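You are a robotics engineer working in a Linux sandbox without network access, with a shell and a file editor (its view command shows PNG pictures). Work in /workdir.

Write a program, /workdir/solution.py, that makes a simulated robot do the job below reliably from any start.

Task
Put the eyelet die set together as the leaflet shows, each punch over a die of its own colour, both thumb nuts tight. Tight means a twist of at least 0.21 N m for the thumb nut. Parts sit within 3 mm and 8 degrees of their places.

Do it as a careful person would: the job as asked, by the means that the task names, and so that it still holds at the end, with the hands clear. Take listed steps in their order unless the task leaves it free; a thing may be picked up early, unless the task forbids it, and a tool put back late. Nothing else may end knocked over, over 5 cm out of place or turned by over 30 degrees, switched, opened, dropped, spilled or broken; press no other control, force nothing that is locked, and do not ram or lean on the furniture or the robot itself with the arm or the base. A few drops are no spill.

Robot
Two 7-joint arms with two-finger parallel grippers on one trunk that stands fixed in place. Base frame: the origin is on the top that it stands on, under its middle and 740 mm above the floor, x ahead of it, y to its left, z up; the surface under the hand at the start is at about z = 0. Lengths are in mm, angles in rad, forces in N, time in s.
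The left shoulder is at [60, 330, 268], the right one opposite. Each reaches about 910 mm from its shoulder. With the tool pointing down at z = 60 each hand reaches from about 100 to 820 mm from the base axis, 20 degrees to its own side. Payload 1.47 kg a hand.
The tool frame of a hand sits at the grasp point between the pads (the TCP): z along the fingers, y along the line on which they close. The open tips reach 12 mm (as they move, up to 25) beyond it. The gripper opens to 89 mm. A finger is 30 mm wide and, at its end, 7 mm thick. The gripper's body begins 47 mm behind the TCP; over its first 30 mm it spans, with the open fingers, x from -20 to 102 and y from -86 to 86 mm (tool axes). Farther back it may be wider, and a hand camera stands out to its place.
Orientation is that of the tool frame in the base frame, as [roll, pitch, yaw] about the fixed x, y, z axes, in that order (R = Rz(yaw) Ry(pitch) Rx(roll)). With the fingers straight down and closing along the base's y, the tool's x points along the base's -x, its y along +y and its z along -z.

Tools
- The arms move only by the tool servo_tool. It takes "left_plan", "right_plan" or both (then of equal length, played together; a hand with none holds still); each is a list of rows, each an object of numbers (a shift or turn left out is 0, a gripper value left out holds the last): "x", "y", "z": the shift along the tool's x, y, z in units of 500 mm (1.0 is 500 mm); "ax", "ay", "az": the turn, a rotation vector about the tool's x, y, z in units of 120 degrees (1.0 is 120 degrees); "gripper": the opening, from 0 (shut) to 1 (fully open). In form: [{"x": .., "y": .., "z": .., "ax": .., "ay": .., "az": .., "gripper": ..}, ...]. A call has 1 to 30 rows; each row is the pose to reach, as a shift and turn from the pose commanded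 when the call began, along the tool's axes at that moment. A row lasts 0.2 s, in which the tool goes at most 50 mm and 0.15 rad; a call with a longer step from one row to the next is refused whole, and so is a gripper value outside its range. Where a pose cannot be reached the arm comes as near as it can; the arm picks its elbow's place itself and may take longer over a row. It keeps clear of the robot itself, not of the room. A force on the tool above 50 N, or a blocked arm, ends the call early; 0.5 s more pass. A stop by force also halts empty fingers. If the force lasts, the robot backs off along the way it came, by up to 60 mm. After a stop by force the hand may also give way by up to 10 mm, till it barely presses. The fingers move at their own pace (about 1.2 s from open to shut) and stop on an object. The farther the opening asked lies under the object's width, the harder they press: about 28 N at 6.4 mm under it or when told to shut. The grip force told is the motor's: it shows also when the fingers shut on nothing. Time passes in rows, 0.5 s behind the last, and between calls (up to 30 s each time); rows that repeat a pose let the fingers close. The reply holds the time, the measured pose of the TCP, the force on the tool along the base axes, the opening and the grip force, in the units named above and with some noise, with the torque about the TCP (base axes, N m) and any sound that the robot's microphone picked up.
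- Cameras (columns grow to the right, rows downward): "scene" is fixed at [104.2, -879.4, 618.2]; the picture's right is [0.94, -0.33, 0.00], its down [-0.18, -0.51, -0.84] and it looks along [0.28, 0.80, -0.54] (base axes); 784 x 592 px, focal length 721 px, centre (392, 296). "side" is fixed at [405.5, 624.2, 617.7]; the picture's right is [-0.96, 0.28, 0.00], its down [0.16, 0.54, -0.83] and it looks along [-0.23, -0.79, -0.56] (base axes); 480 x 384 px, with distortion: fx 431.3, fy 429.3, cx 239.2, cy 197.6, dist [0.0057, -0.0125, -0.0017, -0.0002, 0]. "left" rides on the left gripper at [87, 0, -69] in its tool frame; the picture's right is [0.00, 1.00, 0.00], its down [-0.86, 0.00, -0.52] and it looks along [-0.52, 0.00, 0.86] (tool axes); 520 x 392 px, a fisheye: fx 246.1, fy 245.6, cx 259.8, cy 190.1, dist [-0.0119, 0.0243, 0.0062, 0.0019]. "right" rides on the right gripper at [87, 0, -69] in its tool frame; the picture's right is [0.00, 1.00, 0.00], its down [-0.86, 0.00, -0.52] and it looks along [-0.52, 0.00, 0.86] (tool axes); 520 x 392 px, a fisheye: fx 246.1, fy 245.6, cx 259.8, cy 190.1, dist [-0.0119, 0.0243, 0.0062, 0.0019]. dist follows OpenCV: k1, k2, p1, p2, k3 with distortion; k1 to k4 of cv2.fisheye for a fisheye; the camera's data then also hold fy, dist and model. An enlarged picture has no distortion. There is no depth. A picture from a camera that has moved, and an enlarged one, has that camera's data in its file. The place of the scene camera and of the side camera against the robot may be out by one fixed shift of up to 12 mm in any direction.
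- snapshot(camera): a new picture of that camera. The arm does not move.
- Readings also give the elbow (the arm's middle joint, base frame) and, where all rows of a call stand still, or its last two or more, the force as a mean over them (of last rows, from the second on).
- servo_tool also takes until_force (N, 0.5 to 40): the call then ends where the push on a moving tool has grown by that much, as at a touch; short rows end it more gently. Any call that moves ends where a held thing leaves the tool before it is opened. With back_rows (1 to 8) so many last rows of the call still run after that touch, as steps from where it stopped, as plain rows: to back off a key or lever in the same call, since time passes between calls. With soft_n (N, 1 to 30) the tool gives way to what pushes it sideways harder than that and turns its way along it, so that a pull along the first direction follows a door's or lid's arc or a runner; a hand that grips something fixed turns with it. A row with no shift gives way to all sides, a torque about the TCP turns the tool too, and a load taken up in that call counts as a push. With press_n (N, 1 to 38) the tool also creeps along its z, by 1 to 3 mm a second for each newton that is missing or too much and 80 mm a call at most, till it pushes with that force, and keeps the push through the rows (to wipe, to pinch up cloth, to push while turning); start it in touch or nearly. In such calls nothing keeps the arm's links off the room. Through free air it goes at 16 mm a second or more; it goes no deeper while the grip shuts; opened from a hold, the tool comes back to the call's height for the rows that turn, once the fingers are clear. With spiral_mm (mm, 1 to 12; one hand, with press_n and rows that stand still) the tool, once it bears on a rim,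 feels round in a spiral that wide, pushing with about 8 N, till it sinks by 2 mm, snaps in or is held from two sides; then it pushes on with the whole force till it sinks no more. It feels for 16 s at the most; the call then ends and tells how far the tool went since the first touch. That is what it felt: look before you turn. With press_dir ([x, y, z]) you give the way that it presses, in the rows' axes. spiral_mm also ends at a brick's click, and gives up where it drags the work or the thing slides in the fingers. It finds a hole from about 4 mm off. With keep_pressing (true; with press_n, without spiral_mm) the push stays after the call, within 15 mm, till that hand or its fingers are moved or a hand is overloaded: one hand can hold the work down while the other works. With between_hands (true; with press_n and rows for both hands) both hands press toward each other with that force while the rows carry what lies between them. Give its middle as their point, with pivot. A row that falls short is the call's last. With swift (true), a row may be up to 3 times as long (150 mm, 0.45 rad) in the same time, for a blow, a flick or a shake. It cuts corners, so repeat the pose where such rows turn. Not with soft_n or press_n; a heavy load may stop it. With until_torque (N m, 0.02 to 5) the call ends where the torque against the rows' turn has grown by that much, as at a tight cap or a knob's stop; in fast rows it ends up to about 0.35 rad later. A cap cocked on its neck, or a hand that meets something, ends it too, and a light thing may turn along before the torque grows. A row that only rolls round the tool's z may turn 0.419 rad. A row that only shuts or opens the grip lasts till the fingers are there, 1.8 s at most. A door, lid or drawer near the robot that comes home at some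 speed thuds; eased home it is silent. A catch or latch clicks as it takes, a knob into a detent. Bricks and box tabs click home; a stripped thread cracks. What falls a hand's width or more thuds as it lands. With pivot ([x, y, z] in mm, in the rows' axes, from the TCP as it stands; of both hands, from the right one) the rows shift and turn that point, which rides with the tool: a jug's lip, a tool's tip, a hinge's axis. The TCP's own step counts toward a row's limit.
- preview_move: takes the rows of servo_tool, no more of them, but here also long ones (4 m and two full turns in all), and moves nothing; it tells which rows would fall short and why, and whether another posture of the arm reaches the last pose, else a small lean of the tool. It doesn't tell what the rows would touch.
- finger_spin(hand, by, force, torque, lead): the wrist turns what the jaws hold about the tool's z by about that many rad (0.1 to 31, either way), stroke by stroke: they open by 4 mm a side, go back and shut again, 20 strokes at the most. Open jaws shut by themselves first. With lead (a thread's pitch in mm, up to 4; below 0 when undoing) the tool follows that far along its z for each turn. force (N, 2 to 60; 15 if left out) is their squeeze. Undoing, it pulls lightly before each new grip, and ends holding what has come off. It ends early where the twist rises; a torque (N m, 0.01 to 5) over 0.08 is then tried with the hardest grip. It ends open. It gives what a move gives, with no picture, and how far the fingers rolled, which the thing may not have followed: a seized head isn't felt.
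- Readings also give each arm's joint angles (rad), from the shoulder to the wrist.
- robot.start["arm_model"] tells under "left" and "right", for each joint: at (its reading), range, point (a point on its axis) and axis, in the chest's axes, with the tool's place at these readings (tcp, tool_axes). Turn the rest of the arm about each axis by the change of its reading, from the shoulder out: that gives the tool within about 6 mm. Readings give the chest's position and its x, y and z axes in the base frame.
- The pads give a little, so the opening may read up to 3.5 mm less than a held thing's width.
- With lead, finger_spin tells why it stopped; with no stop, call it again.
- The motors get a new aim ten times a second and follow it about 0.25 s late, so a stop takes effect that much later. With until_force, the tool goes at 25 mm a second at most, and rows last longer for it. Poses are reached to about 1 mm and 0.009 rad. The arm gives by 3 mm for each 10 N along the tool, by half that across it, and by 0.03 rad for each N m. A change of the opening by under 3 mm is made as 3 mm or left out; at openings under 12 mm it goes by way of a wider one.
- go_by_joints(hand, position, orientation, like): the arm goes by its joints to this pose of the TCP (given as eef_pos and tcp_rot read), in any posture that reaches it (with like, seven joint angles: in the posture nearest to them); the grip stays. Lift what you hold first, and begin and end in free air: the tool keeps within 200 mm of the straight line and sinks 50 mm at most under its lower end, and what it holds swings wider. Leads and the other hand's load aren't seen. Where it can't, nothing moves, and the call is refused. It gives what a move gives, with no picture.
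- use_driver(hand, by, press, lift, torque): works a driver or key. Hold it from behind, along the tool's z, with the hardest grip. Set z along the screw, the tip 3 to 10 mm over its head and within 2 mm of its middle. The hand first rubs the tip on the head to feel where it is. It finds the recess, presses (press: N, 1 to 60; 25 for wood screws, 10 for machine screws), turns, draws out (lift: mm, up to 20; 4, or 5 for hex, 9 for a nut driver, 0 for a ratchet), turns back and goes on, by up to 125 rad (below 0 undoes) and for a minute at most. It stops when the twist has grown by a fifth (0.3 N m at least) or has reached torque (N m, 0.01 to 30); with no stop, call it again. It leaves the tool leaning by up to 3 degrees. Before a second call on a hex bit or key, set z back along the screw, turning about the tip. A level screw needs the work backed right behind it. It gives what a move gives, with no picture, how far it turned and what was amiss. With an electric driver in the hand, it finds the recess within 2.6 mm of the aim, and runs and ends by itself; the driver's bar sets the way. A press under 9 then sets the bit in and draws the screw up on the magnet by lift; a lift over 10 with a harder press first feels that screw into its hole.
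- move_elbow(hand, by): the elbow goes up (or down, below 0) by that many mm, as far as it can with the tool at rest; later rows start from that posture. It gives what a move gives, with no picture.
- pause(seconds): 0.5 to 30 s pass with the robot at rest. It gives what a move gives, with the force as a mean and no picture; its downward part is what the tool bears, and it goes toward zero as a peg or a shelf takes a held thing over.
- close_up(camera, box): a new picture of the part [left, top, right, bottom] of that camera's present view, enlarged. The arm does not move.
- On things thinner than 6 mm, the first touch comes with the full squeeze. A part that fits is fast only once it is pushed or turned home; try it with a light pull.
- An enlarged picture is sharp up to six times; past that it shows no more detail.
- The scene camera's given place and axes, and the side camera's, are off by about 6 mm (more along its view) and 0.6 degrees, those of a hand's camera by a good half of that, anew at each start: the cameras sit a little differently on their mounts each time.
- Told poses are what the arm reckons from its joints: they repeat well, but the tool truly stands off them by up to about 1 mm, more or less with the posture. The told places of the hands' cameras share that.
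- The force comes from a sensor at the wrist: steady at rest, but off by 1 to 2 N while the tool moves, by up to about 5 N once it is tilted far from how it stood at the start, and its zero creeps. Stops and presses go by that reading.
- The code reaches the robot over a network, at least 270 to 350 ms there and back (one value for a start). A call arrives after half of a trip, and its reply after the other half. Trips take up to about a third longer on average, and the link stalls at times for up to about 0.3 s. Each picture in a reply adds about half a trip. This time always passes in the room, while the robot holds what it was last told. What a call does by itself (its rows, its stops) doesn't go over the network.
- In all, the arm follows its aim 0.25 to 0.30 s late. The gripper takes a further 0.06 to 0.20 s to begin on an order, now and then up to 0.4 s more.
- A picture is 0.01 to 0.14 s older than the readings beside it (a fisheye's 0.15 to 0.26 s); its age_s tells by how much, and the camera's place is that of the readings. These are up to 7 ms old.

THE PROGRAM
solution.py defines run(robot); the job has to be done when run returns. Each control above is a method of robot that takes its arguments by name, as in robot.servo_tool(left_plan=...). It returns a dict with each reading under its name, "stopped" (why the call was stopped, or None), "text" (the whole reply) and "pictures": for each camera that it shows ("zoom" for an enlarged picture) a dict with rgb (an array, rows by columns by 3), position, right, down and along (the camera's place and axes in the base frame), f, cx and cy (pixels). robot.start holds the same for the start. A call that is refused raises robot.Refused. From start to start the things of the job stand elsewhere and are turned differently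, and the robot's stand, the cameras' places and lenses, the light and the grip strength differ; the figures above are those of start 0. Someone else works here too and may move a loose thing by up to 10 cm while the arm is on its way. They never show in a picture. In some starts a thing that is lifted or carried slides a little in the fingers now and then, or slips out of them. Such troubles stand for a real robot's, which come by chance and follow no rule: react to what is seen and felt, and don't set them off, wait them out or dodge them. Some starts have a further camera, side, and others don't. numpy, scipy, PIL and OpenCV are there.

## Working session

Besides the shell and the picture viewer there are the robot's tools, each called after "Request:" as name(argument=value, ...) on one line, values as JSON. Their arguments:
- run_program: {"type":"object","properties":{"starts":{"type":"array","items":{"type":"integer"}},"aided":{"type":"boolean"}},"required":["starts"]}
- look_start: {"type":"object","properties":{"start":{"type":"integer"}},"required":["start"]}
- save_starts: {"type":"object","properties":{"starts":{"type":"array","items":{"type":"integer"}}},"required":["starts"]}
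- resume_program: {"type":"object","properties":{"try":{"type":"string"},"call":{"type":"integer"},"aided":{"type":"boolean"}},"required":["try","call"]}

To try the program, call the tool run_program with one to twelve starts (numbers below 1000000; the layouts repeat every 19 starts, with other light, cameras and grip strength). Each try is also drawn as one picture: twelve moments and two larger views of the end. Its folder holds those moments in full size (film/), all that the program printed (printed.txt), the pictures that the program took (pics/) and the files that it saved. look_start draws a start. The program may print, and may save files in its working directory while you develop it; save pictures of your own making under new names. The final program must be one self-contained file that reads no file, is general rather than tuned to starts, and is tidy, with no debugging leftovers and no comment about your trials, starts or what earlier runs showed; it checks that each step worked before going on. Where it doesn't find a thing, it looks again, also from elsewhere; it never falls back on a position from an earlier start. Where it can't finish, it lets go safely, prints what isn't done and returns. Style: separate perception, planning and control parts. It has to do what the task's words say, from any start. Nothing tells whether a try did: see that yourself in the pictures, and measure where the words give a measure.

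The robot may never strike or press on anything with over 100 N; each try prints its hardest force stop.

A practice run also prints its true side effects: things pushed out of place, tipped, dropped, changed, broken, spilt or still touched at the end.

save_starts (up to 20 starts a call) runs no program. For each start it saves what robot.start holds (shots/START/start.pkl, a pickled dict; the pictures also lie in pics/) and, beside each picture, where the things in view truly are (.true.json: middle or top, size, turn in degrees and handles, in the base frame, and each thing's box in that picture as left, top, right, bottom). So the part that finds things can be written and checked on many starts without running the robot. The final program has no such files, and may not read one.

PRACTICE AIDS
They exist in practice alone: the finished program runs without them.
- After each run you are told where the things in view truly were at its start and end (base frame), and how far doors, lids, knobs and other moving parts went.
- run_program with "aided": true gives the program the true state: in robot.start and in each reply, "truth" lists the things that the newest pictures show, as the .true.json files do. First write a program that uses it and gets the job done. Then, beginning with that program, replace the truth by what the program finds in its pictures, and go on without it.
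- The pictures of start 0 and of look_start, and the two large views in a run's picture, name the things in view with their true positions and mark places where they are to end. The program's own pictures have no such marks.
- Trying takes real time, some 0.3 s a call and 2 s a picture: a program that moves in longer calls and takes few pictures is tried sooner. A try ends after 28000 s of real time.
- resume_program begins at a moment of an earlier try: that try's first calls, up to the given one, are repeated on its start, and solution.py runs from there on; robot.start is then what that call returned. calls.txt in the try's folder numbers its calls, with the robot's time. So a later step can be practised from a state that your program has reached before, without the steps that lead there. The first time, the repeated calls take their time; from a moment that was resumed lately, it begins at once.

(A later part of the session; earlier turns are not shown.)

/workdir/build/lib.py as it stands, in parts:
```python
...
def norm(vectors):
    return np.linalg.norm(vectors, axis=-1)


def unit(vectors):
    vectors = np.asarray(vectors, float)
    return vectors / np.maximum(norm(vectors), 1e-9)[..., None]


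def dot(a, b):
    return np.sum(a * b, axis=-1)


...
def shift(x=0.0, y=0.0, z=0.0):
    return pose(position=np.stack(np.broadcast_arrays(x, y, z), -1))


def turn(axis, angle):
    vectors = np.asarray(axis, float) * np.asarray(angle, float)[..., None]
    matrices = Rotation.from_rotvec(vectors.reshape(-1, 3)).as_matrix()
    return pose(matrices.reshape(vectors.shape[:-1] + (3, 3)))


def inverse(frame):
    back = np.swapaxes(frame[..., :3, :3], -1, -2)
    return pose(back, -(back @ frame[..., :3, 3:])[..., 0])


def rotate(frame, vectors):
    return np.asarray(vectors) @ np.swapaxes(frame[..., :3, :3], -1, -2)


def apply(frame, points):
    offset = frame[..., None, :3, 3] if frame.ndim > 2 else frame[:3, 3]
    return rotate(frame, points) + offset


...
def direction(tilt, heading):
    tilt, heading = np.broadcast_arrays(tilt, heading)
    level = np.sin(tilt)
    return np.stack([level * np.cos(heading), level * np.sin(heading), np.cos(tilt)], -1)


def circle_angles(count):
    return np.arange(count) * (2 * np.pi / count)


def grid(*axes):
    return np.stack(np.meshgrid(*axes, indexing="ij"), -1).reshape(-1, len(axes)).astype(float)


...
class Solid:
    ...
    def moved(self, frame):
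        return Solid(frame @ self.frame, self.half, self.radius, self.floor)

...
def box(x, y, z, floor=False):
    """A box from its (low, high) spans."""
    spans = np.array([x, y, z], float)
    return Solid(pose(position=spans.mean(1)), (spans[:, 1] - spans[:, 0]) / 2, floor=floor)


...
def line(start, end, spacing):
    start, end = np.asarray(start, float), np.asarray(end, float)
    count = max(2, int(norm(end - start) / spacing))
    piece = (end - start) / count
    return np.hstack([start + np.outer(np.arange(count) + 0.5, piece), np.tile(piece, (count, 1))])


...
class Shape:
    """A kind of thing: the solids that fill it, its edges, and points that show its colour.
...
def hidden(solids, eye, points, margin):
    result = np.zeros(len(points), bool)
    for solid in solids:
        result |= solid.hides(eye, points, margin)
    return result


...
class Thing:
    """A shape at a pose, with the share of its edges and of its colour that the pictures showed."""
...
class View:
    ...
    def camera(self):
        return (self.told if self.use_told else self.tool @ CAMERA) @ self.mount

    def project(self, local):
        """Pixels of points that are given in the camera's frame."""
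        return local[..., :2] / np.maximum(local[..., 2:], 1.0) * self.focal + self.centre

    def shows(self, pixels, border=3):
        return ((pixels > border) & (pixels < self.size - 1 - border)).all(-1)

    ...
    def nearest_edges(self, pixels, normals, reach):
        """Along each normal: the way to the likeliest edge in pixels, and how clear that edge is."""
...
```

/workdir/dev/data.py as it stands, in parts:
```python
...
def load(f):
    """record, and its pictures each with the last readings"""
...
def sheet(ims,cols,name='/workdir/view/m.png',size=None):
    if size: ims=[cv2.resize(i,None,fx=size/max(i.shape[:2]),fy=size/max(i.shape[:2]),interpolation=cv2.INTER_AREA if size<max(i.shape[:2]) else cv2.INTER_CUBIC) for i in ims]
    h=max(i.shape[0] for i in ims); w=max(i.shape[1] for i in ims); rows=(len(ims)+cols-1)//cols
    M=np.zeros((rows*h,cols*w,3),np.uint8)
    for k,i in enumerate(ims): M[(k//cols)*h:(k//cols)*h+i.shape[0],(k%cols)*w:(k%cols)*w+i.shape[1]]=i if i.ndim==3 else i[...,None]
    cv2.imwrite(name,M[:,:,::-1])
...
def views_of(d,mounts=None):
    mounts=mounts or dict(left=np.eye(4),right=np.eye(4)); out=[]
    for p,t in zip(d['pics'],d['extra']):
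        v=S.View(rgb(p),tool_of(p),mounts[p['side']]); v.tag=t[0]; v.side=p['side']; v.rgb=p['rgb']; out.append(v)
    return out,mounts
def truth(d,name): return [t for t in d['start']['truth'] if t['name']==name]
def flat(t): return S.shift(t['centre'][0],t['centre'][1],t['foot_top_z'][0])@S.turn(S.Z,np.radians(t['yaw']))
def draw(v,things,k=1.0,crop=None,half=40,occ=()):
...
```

```bash
cd /workdir/dev && cat >> data.py <<'E'
def calibrated(n):
    d=load(n); V,M=views_of(d,pickle.load(open('/workdir/build/mounts.pkl','rb'))[n]); return d,V
def ortho(v,x0,x1,y0,y1,z,k=2,T=np.eye(4),step=20):
    """rows: x downward, columns: y rightward"""
    xs=np.arange(x0,x1,1/k); ys=np.arange(y0,y1,1/k); P=S.apply(T,S.grid(xs,ys,[z])).reshape(len(xs),len(ys),3)
    u=v.project(S.apply(S.inverse(v.camera),P)).astype(np.float32); im=cv2.remap(v.rgb,u,None,cv2.INTER_CUBIC)
    for x in range(int(np.ceil(x0/step))*step,int(x1),step):
        r=int((x-x0)*k); cv2.line(im,(0,r),(8,r),(255,255,0)); cv2.putText(im,str(x),(10,r+4),0,.35,(255,255,0))
    for y in range(int(np.ceil(y0/step))*step,int(y1),step):
        c=int((y-y0)*k); cv2.line(im,(c,0),(c,8),(255,255,0)); cv2.putText(im,str(y),(c-10,20),0,.35,(255,255,0))
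    return im
def nearest(V,p,n=1,tag='survey'):
    return sorted([v for v in V if v.tag==tag],key=lambda v:S.norm(v.camera[:2,3]-p[:2]))[:n]
E
python3 - <<'E'
from data import *
d,V=calibrated(1)
ims=[]
for v in nearest(V,np.array([320,40]),2): ims.append(ortho(v,220,450,-70,160,9))
for v in nearest(V,np.array([330,-450]),2): ims.append(ortho(v,230,460,-570,-340,9))
for v in nearest(V,np.array([330,230]),2): ims.append(ortho(v,220,450,120,350,9))
for v in nearest(V,np.array([60,-40]),2): ims.append(ortho(v,-100,130,-115,115,120))
sheet(ims,4)
E
```

```text
(no output)
```

View /workdir/view/m.png

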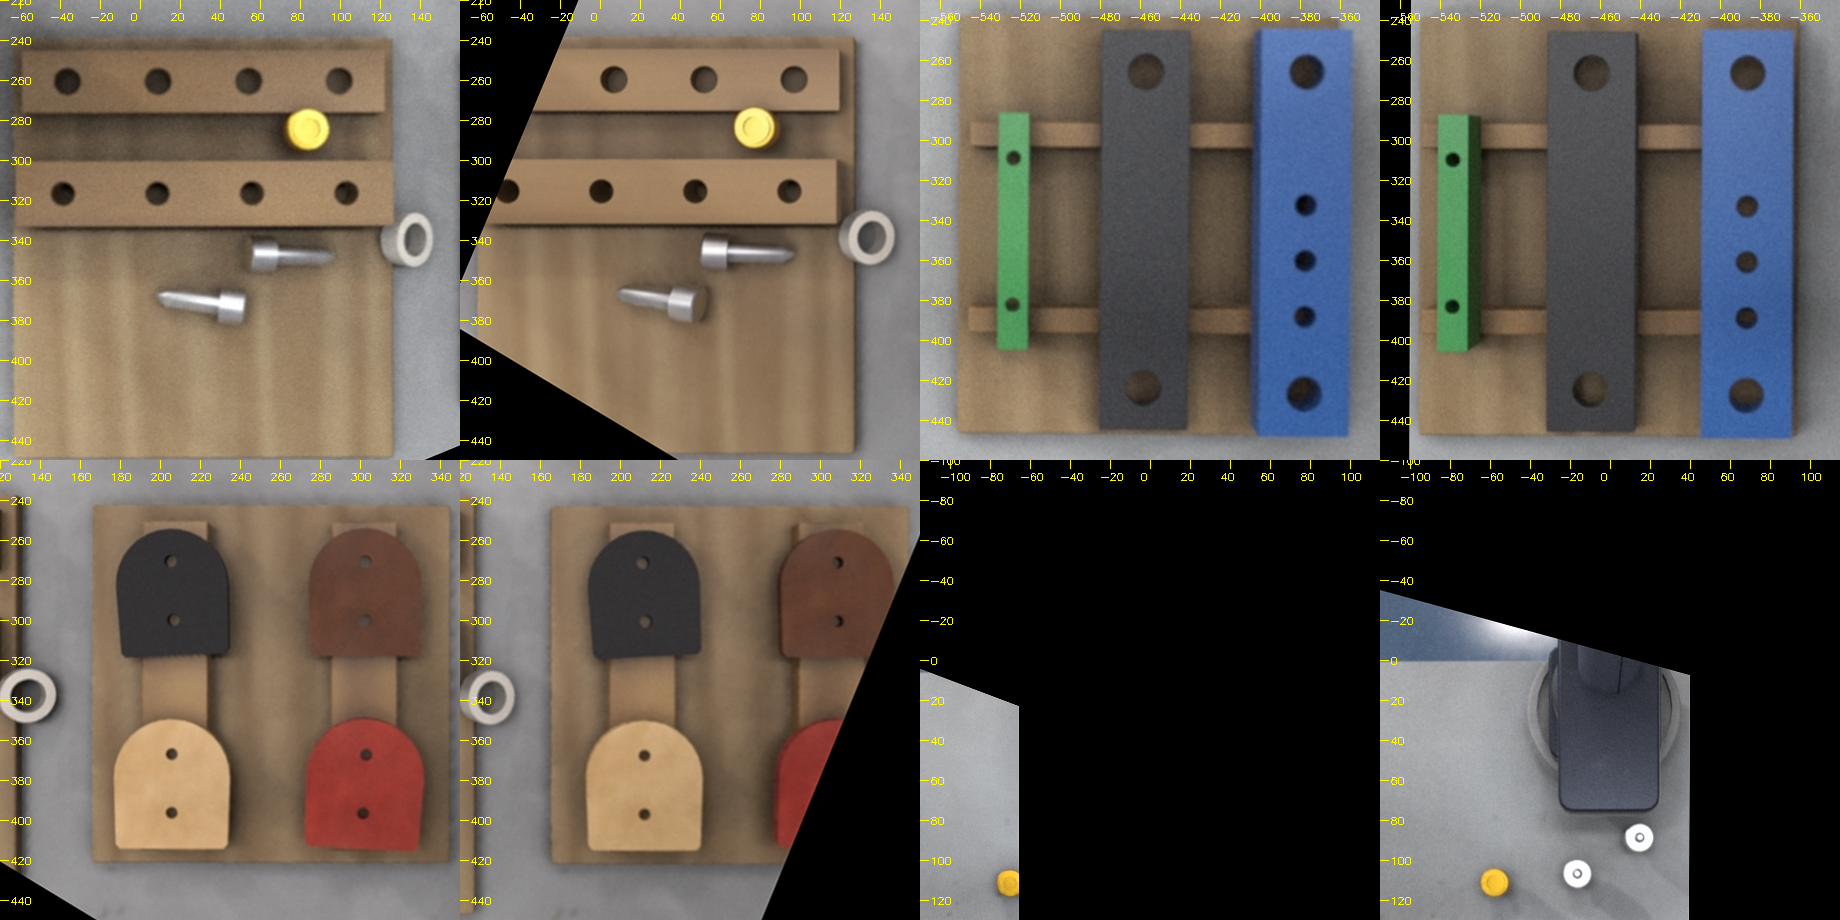

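```bash
cd /workdir/dev && cat > t_dims.py <<'E'
from data import *
from scipy.optimize import least_squares
def rect(x0,x1,y0,y1,z,n=30):
    c=np.array([[x0,y0,z],[x1,y0,z],[x1,y1,z],[x0,y1,z]]); t=(np.arange(n)[:,None]+.5)/n
    return np.vstack([np.hstack([a+(b-a)*t,np.tile((b-a)/n,(n,1))]) for a,b in zip(c,np.roll(c,1,0))])
def circ(r,z,x,y):
    sp=r*S.direction(np.pi/2,S.circle_angles(16)); return np.hstack([sp+[x,y,z],np.cross(S.Z,sp)*.4])
def pfit(V,model,par,fixed=(),reaches=(3,2,2,1.5,1,.7,.5),occ=()):
    par=dict(par); free=[k for k in par if k not in fixed]
    def world(p):
        T=S.shift(p['x'],p['y'],0)@S.turn(S.Z,np.radians(p['yaw'])); e,so=model(p); return S.apply(T,e[:,:3]),S.rotate(T,e[:,3:]),[s.moved(T) for s in so]
    for reach in reaches:
        P,D,so=world(par); obs=[]
        for v in V:
            C=S.inverse(v.camera); Q=S.apply(C,P); u=v.project(Q); ok=v.shows(u)&~S.hidden(so+list(occ),v.camera[:3,3],P,-.5)
            if ok.sum()<5: continue
            n=S.unit((v.project(Q+S.rotate(C,D))-u)[:,::-1]*[-1,1])[ok]; off,cl=v.nearest_edges(u[ok],n,reach*1.2); obs.append((v,C,ok,u[ok]+off[:,None]*n,n,cl))
        def res(x):
            P=world({**par,**dict(zip(free,x))})[0]
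            return np.concatenate([S.dot(v.project(S.apply(C,P[ok]))-q,n)*cl for v,C,ok,q,n,cl in obs]+[.1*(x-x0)])
        x0=np.array([par[k] for k in free],float); o=least_squares(res,x0,loss='cauchy',f_scale=reach/2,max_nfev=10); par.update(zip(free,o.x))
    print({k:round(float(v),1) for k,v in par.items()})
    P,D,so=world(par); sh=S.Shape('','',so,np.hstack([P,D]),P)
    return S.Thing(sh,np.eye(4))
def tool(p):
    e=[rect(-p['L']/2,p['L']/2,-p['W']/2,p['W']/2,p['h'])]; so=[S.box((-p['L']/2,p['L']/2),(-p['W']/2,p['W']/2),(0,p['h']))]
    for k in 'ab':
        e.append(rect(p[k+'x']-p[k+'w']/2,p[k+'x']+p[k+'w']/2,-p[k+'l']/2,p[k+'l']/2,p[k+'h'])); so.append(S.box((p[k+'x']-p[k+'w']/2,p[k+'x']+p[k+'w']/2),(-p[k+'l']/2,p[k+'l']/2),(0,p[k+'h'])))
        e+=[circ(p[k+'r'],p[k+'h'],p[k+'x'],p[k+'p']*i) for i in(-1.5,-.5,.5,1.5)]
    return np.vstack(e),so
def rack(p):
    e=[rect(-p['L']/2,p['L']/2,-p['W']/2,p['W']/2,p['h'])]; so=[S.box((-p['L']/2,p['L']/2),(-p['W']/2,p['W']/2),(0,p['h']))]
    for k in (-1,1):
        e.append(rect(k*p['ax']-p['aw']/2,k*p['ax']+p['aw']/2,-p['al']/2,p['al']/2,p['ah'])); so.append(S.box((k*p['ax']-p['aw']/2,k*p['ax']+p['aw']/2),(-p['al']/2,p['al']/2),(0,p['ah'])))
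    return np.vstack(e),so
def heel(p):
    e,so=rack(p)
    for i in(-1,1):
        for j in(-1,1):
            e=np.vstack([e]+[circ(2.8,p['hz'],i*p['ax'],j*p['hy']+p['ho']+k*p['hp']) for k in(-1,1)]+[np.array([[i*p['ax']+s*p['hw'],j*p['hy']+p['ho']-t,p['hz'],0,2,0] for s in(-1,1) for t in range(2,26,2)])])
            so.append(S.box((i*p['ax']-p['hw'],i*p['ax']+p['hw']),(j*p['hy']-30,j*p['hy']+30),(p['ah'],p['hz'])))
    return e,so
def leaf(p):
    T=S.turn(S.Y,np.radians(p['lean']-90)); e=rect(0,p['H'],-p['W']/2,p['W']/2,0,60)
    return np.hstack([S.apply(T,e[:,:3])+[0,0,p['z']],S.rotate(T,e[:,3:])]),[]
if __name__=='__main__':
    d,V=calibrated(1); V=[v for v in V if v.tag=='survey']; ims=[]
    t=pfit(V,tool,dict(x=342,y=32,yaw=0,L=208,W=188,h=9,ax=-81,aw=30,al=176,ah=21,ar=6.5,ap=44,bx=-26,bw=30,bl=176,bh=33,br=5.5,bp=44)); ims+=[draw(v,[t]) for v in nearest(V,np.array([342,32]),1)]
    occ=[s for sh,nm in((S.HOLDER,'punch holder'),(S.STRIKER,'striker plate'),(S.FENCE,'edge fence')) for s in S.Thing(sh,flat(truth(d,nm)[0])).solids]
    t=pfit(V,rack,dict(x=343,y=-459,yaw=0,L=210,W=194,h=9,ax=45,aw=12,al=180,ah=21),occ=occ); ims+=[draw(v,[t],occ=occ) for v in nearest(V,np.array([342,-460]),1)]
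    t=pfit(V,heel,dict(x=332,y=255,yaw=90,L=178,W=178,h=9,ax=46,aw=30,al=160,ah=21,hz=30,hy=45,ho=-2,hp=14,hw=27)); ims+=[draw(v,[t]) for v in nearest(V,np.array([332,255]),1)]
    ims+=[ortho(v,450,710,*ys,0,k=2) for ys in((-400,-140),(-120,140),(200,460)) for v in nearest(V,np.array([490,np.mean(ys)]),1)]
    sheet(ims,3)
E
python3 t_dims.py
```

```text
{'x': 342.6, 'y': 31.6, 'yaw': 0.1, 'L': 208.4, 'W': 190.2, 'h': 7.7, 'ax': -81.1, 'aw': 30.3, 'al': 176.9, 'ah': 17.7, 'ar': 6.4, 'ap': 44.1, 'bx': -28.0, 'bw': 30.1, 'bl': 177.2, 'bh': 32.6, 'br': 5.3, 'bp': 44.2}
{'x': 342.7, 'y': -457.5, 'yaw': -0.4, 'L': 209.4, 'W': 189.4, 'h': 5.8, 'ax': 45.1, 'aw': 11.6, 'al': 184.2, 'ah': 20.2}
{'x': 332.2, 'y': 255.2, 'yaw': 89.8, 'L': 179.2, 'W': 179.5, 'h': 8.2, 'ax': 45.9, 'aw': 31.4, 'al': 159.6, 'ah': 19.5, 'hz': 26.0, 'hy': 46.1, 'ho': 0.1, 'hp': 14.0, 'hw': 27.2}
```

View /workdir/view/m.png

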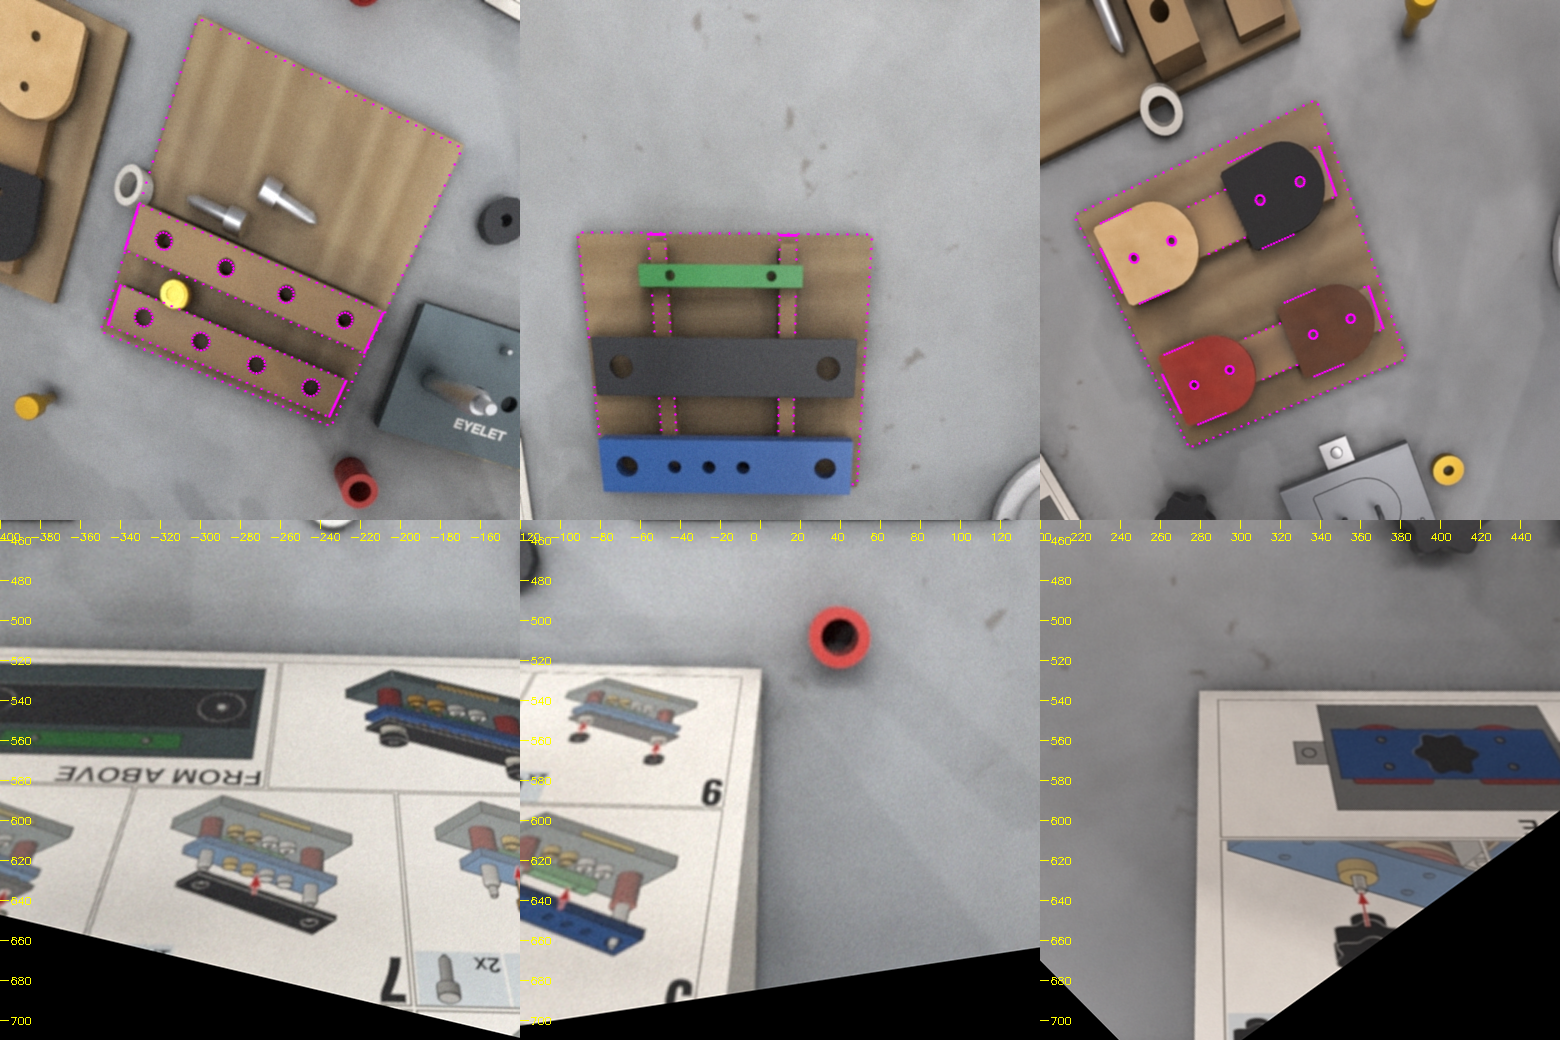

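```bash
cd /workdir/dev && cat > t_mosaic.py <<'E'
from data import *
ims=[]
for n in map(int,sys.argv[1:]):
    d,V=calibrated(n); xs=np.arange(-40,720,1.6); ys=np.arange(-680,600,1.6); P=S.grid(xs,ys,[5]).reshape(len(xs),len(ys),3)
    out=np.zeros(P.shape,np.uint8); best=np.full(P.shape[:2],1e9)
    for v in V:
        if v.tag!='survey': continue
        u=v.project(S.apply(S.inverse(v.camera),P)).astype(np.float32); dist=np.where(v.shows(u),S.norm(P[...,:2]-v.camera[:2,3]),1e9)
        im=np.clip(cv2.remap(v.image,u,None,cv2.INTER_LINEAR)/v.grey*150,0,255); m=dist<best; out[m]=im[m]; best[m]=dist[m]
    out=np.ascontiguousarray(out[::-1,::-1]); cv2.putText(out,str(n),(5,25),0,.8,(255,255,0),2); ims.append(out)
sheet(ims,3,size=640)
E
python3 t_mosaic.py 0 3 5 6 7 8 9 10 11 12 13 14 15 16 17 18 4 2
```

```text
(no output)
```

View /workdir/view/m.png

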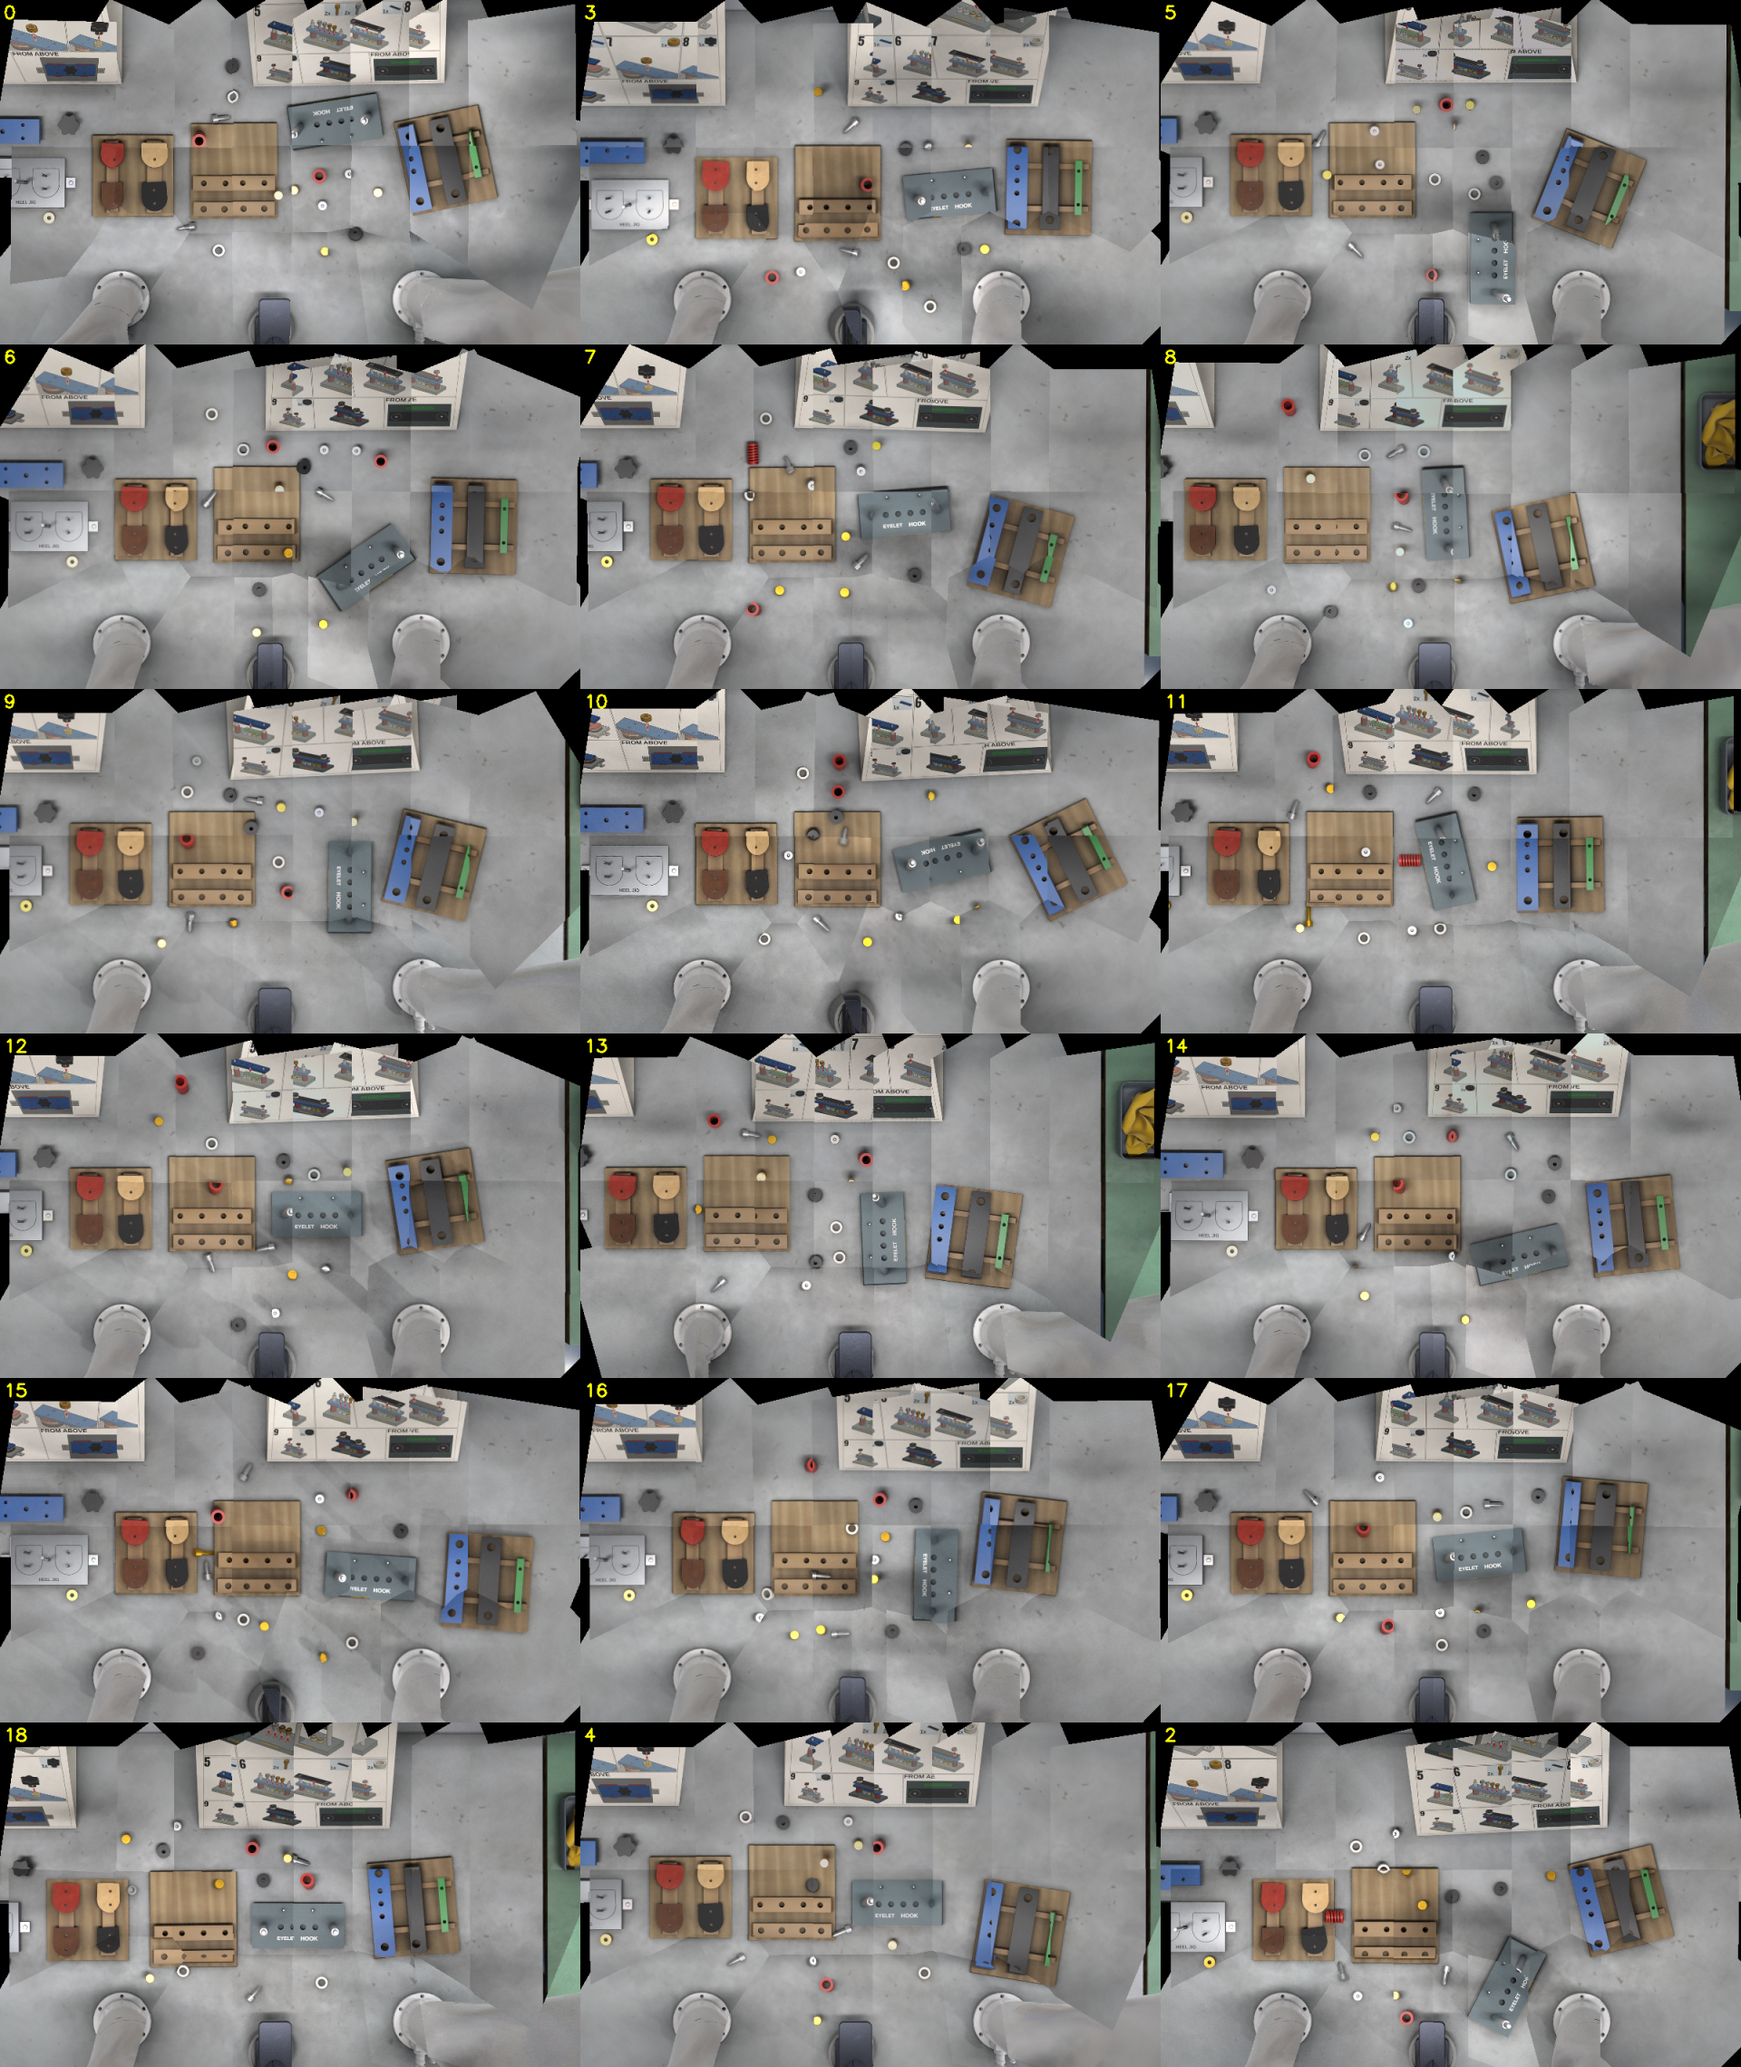

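```bash
cd /workdir/dev && cat > t_col.py <<'E'
from data import *
K={'eyelet die':S.EYELET_DIE,'hook die':S.HOOK_DIE,'hook punch':S.HOOK_PUNCH,'die spring':S.SPRING,'nylon collar':S.COLLAR,'punch holder':S.HOLDER,'striker plate':S.STRIKER,'edge fence':S.FENCE,'die shoe':S.SHOE}
R={}
for n in range(19):
    d,V=calibrated(n); V=[v for v in V if v.tag=='survey']
    cast={s:np.median([v.grey for v in V if v.side==s],0) for s in('left','right')}
    for v in V:
        im=cv2.GaussianBlur(v.image,(0,0),1)/cast[v.side]; hsv=cv2.cvtColor(im.astype(np.float32),cv2.COLOR_RGB2HSV)
        def add(name,P):
            u=v.project(S.apply(S.inverse(v.camera),P)); u=u[v.shows(u)].round().astype(int)
            if len(u): x=hsv[u[:,1],u[:,0]]; R.setdefault(name,[]).append(np.c_[x,x[:,2]*cast[v.side].mean()/v.grey.mean()])
        for t in d['start']['truth']:
            if t['name'] in K and t['tilt']<3: add(t['name'],S.apply(flat(t),K[t['name']].core))
        T=flat(truth(d,'striker plate')[0]); add('wood',S.apply(T,S.grid([-90,-70,-20,0,20,70,90],[38],[9])))
        add('table',S.grid([200,250,300,350],[-620,-640],[0]))
for k,x in R.items():
    x=np.vstack(x); x[:,0]=(x[:,0]+30)%360-30; q=[2,10,50,90,98]
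    print(f'{k:14s}',len(x),'h',np.percentile(x[:,0],q).round(),'s',np.percentile(x[:,1],q),'v',np.percentile(x[:,2],q),'vl',np.percentile(x[:,3],q))
E
python3 t_col.py
```

```text
die shoe       3201 h [ 54. 192. 197. 201. 214.] s [0.01 0.04 0.12 0.14 0.17] v [0.47 0.57 0.78 1.02 1.37] vl [0.48 0.58 0.78 1.01 1.37]
die spring     17024 h [ 0.  1.  2.  6. 10.] s [0.39 0.47 0.6  0.75 0.87] v [0.22 0.41 0.84 1.4  1.55] vl [0.21 0.41 0.82 1.35 1.48]
nylon collar   4468 h [ -6.  26.  36. 189. 287.] s [0.01 0.02 0.05 0.07 0.12] v [0.61 0.93 1.49 1.71 1.83] vl [0.61 0.91 1.48 1.7  1.8 ]
eyelet die     4067 h [-25.  -1. 218. 306. 326.] s [0.   0.01 0.02 0.07 0.09] v [0.7  0.89 1.51 1.84 2.02] vl [0.71 0.9  1.47 1.85 2.1 ]
hook die       4598 h [39. 41. 43. 56. 67.] s [0.13 0.32 0.75 0.83 0.87] v [0.72 0.87 1.44 1.78 1.91] vl [0.73 0.89 1.43 1.81 2.1 ]
hook punch     6182 h [33. 37. 42. 57. 69.] s [0.08 0.22 0.64 0.8  0.82] v [0.54 0.66 1.29 1.78 1.98] vl [0.54 0.66 1.23 1.85 2.17]
punch holder   2858 h [217. 218. 219. 221. 222.] s [0.36 0.39 0.49 0.62 0.65] v [0.79 0.96 1.14 1.32 1.4 ] vl [0.86 0.95 1.14 1.3  1.43]
striker plate  3117 h [-23. 213. 257. 305. 325.] s [0.01 0.01 0.02 0.04 0.06] v [0.33 0.41 0.54 0.69 0.76] vl [0.36 0.42 0.54 0.67 0.78]
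edge fence     2547 h [123. 125. 127. 129. 130.] s [0.27 0.31 0.4  0.49 0.51] v [0.78 0.88 1.03 1.16 1.23] vl [0.81 0.87 1.02 1.15 1.31]
wood           546 h [31. 32. 33. 34. 35.] s [0.29 0.3  0.32 0.35 0.37] v [0.51 0.63 0.8  0.95 1.05] vl [0.54 0.62 0.79 0.94 1.03]
table          324 h [ -3.  43. 136. 242. 306.] s [0.   0.   0.01 0.19 0.21] v [0.6  0.81 1.04 1.18 1.29] vl [0.59 0.83 1.03 1.16 1.3 ]
```

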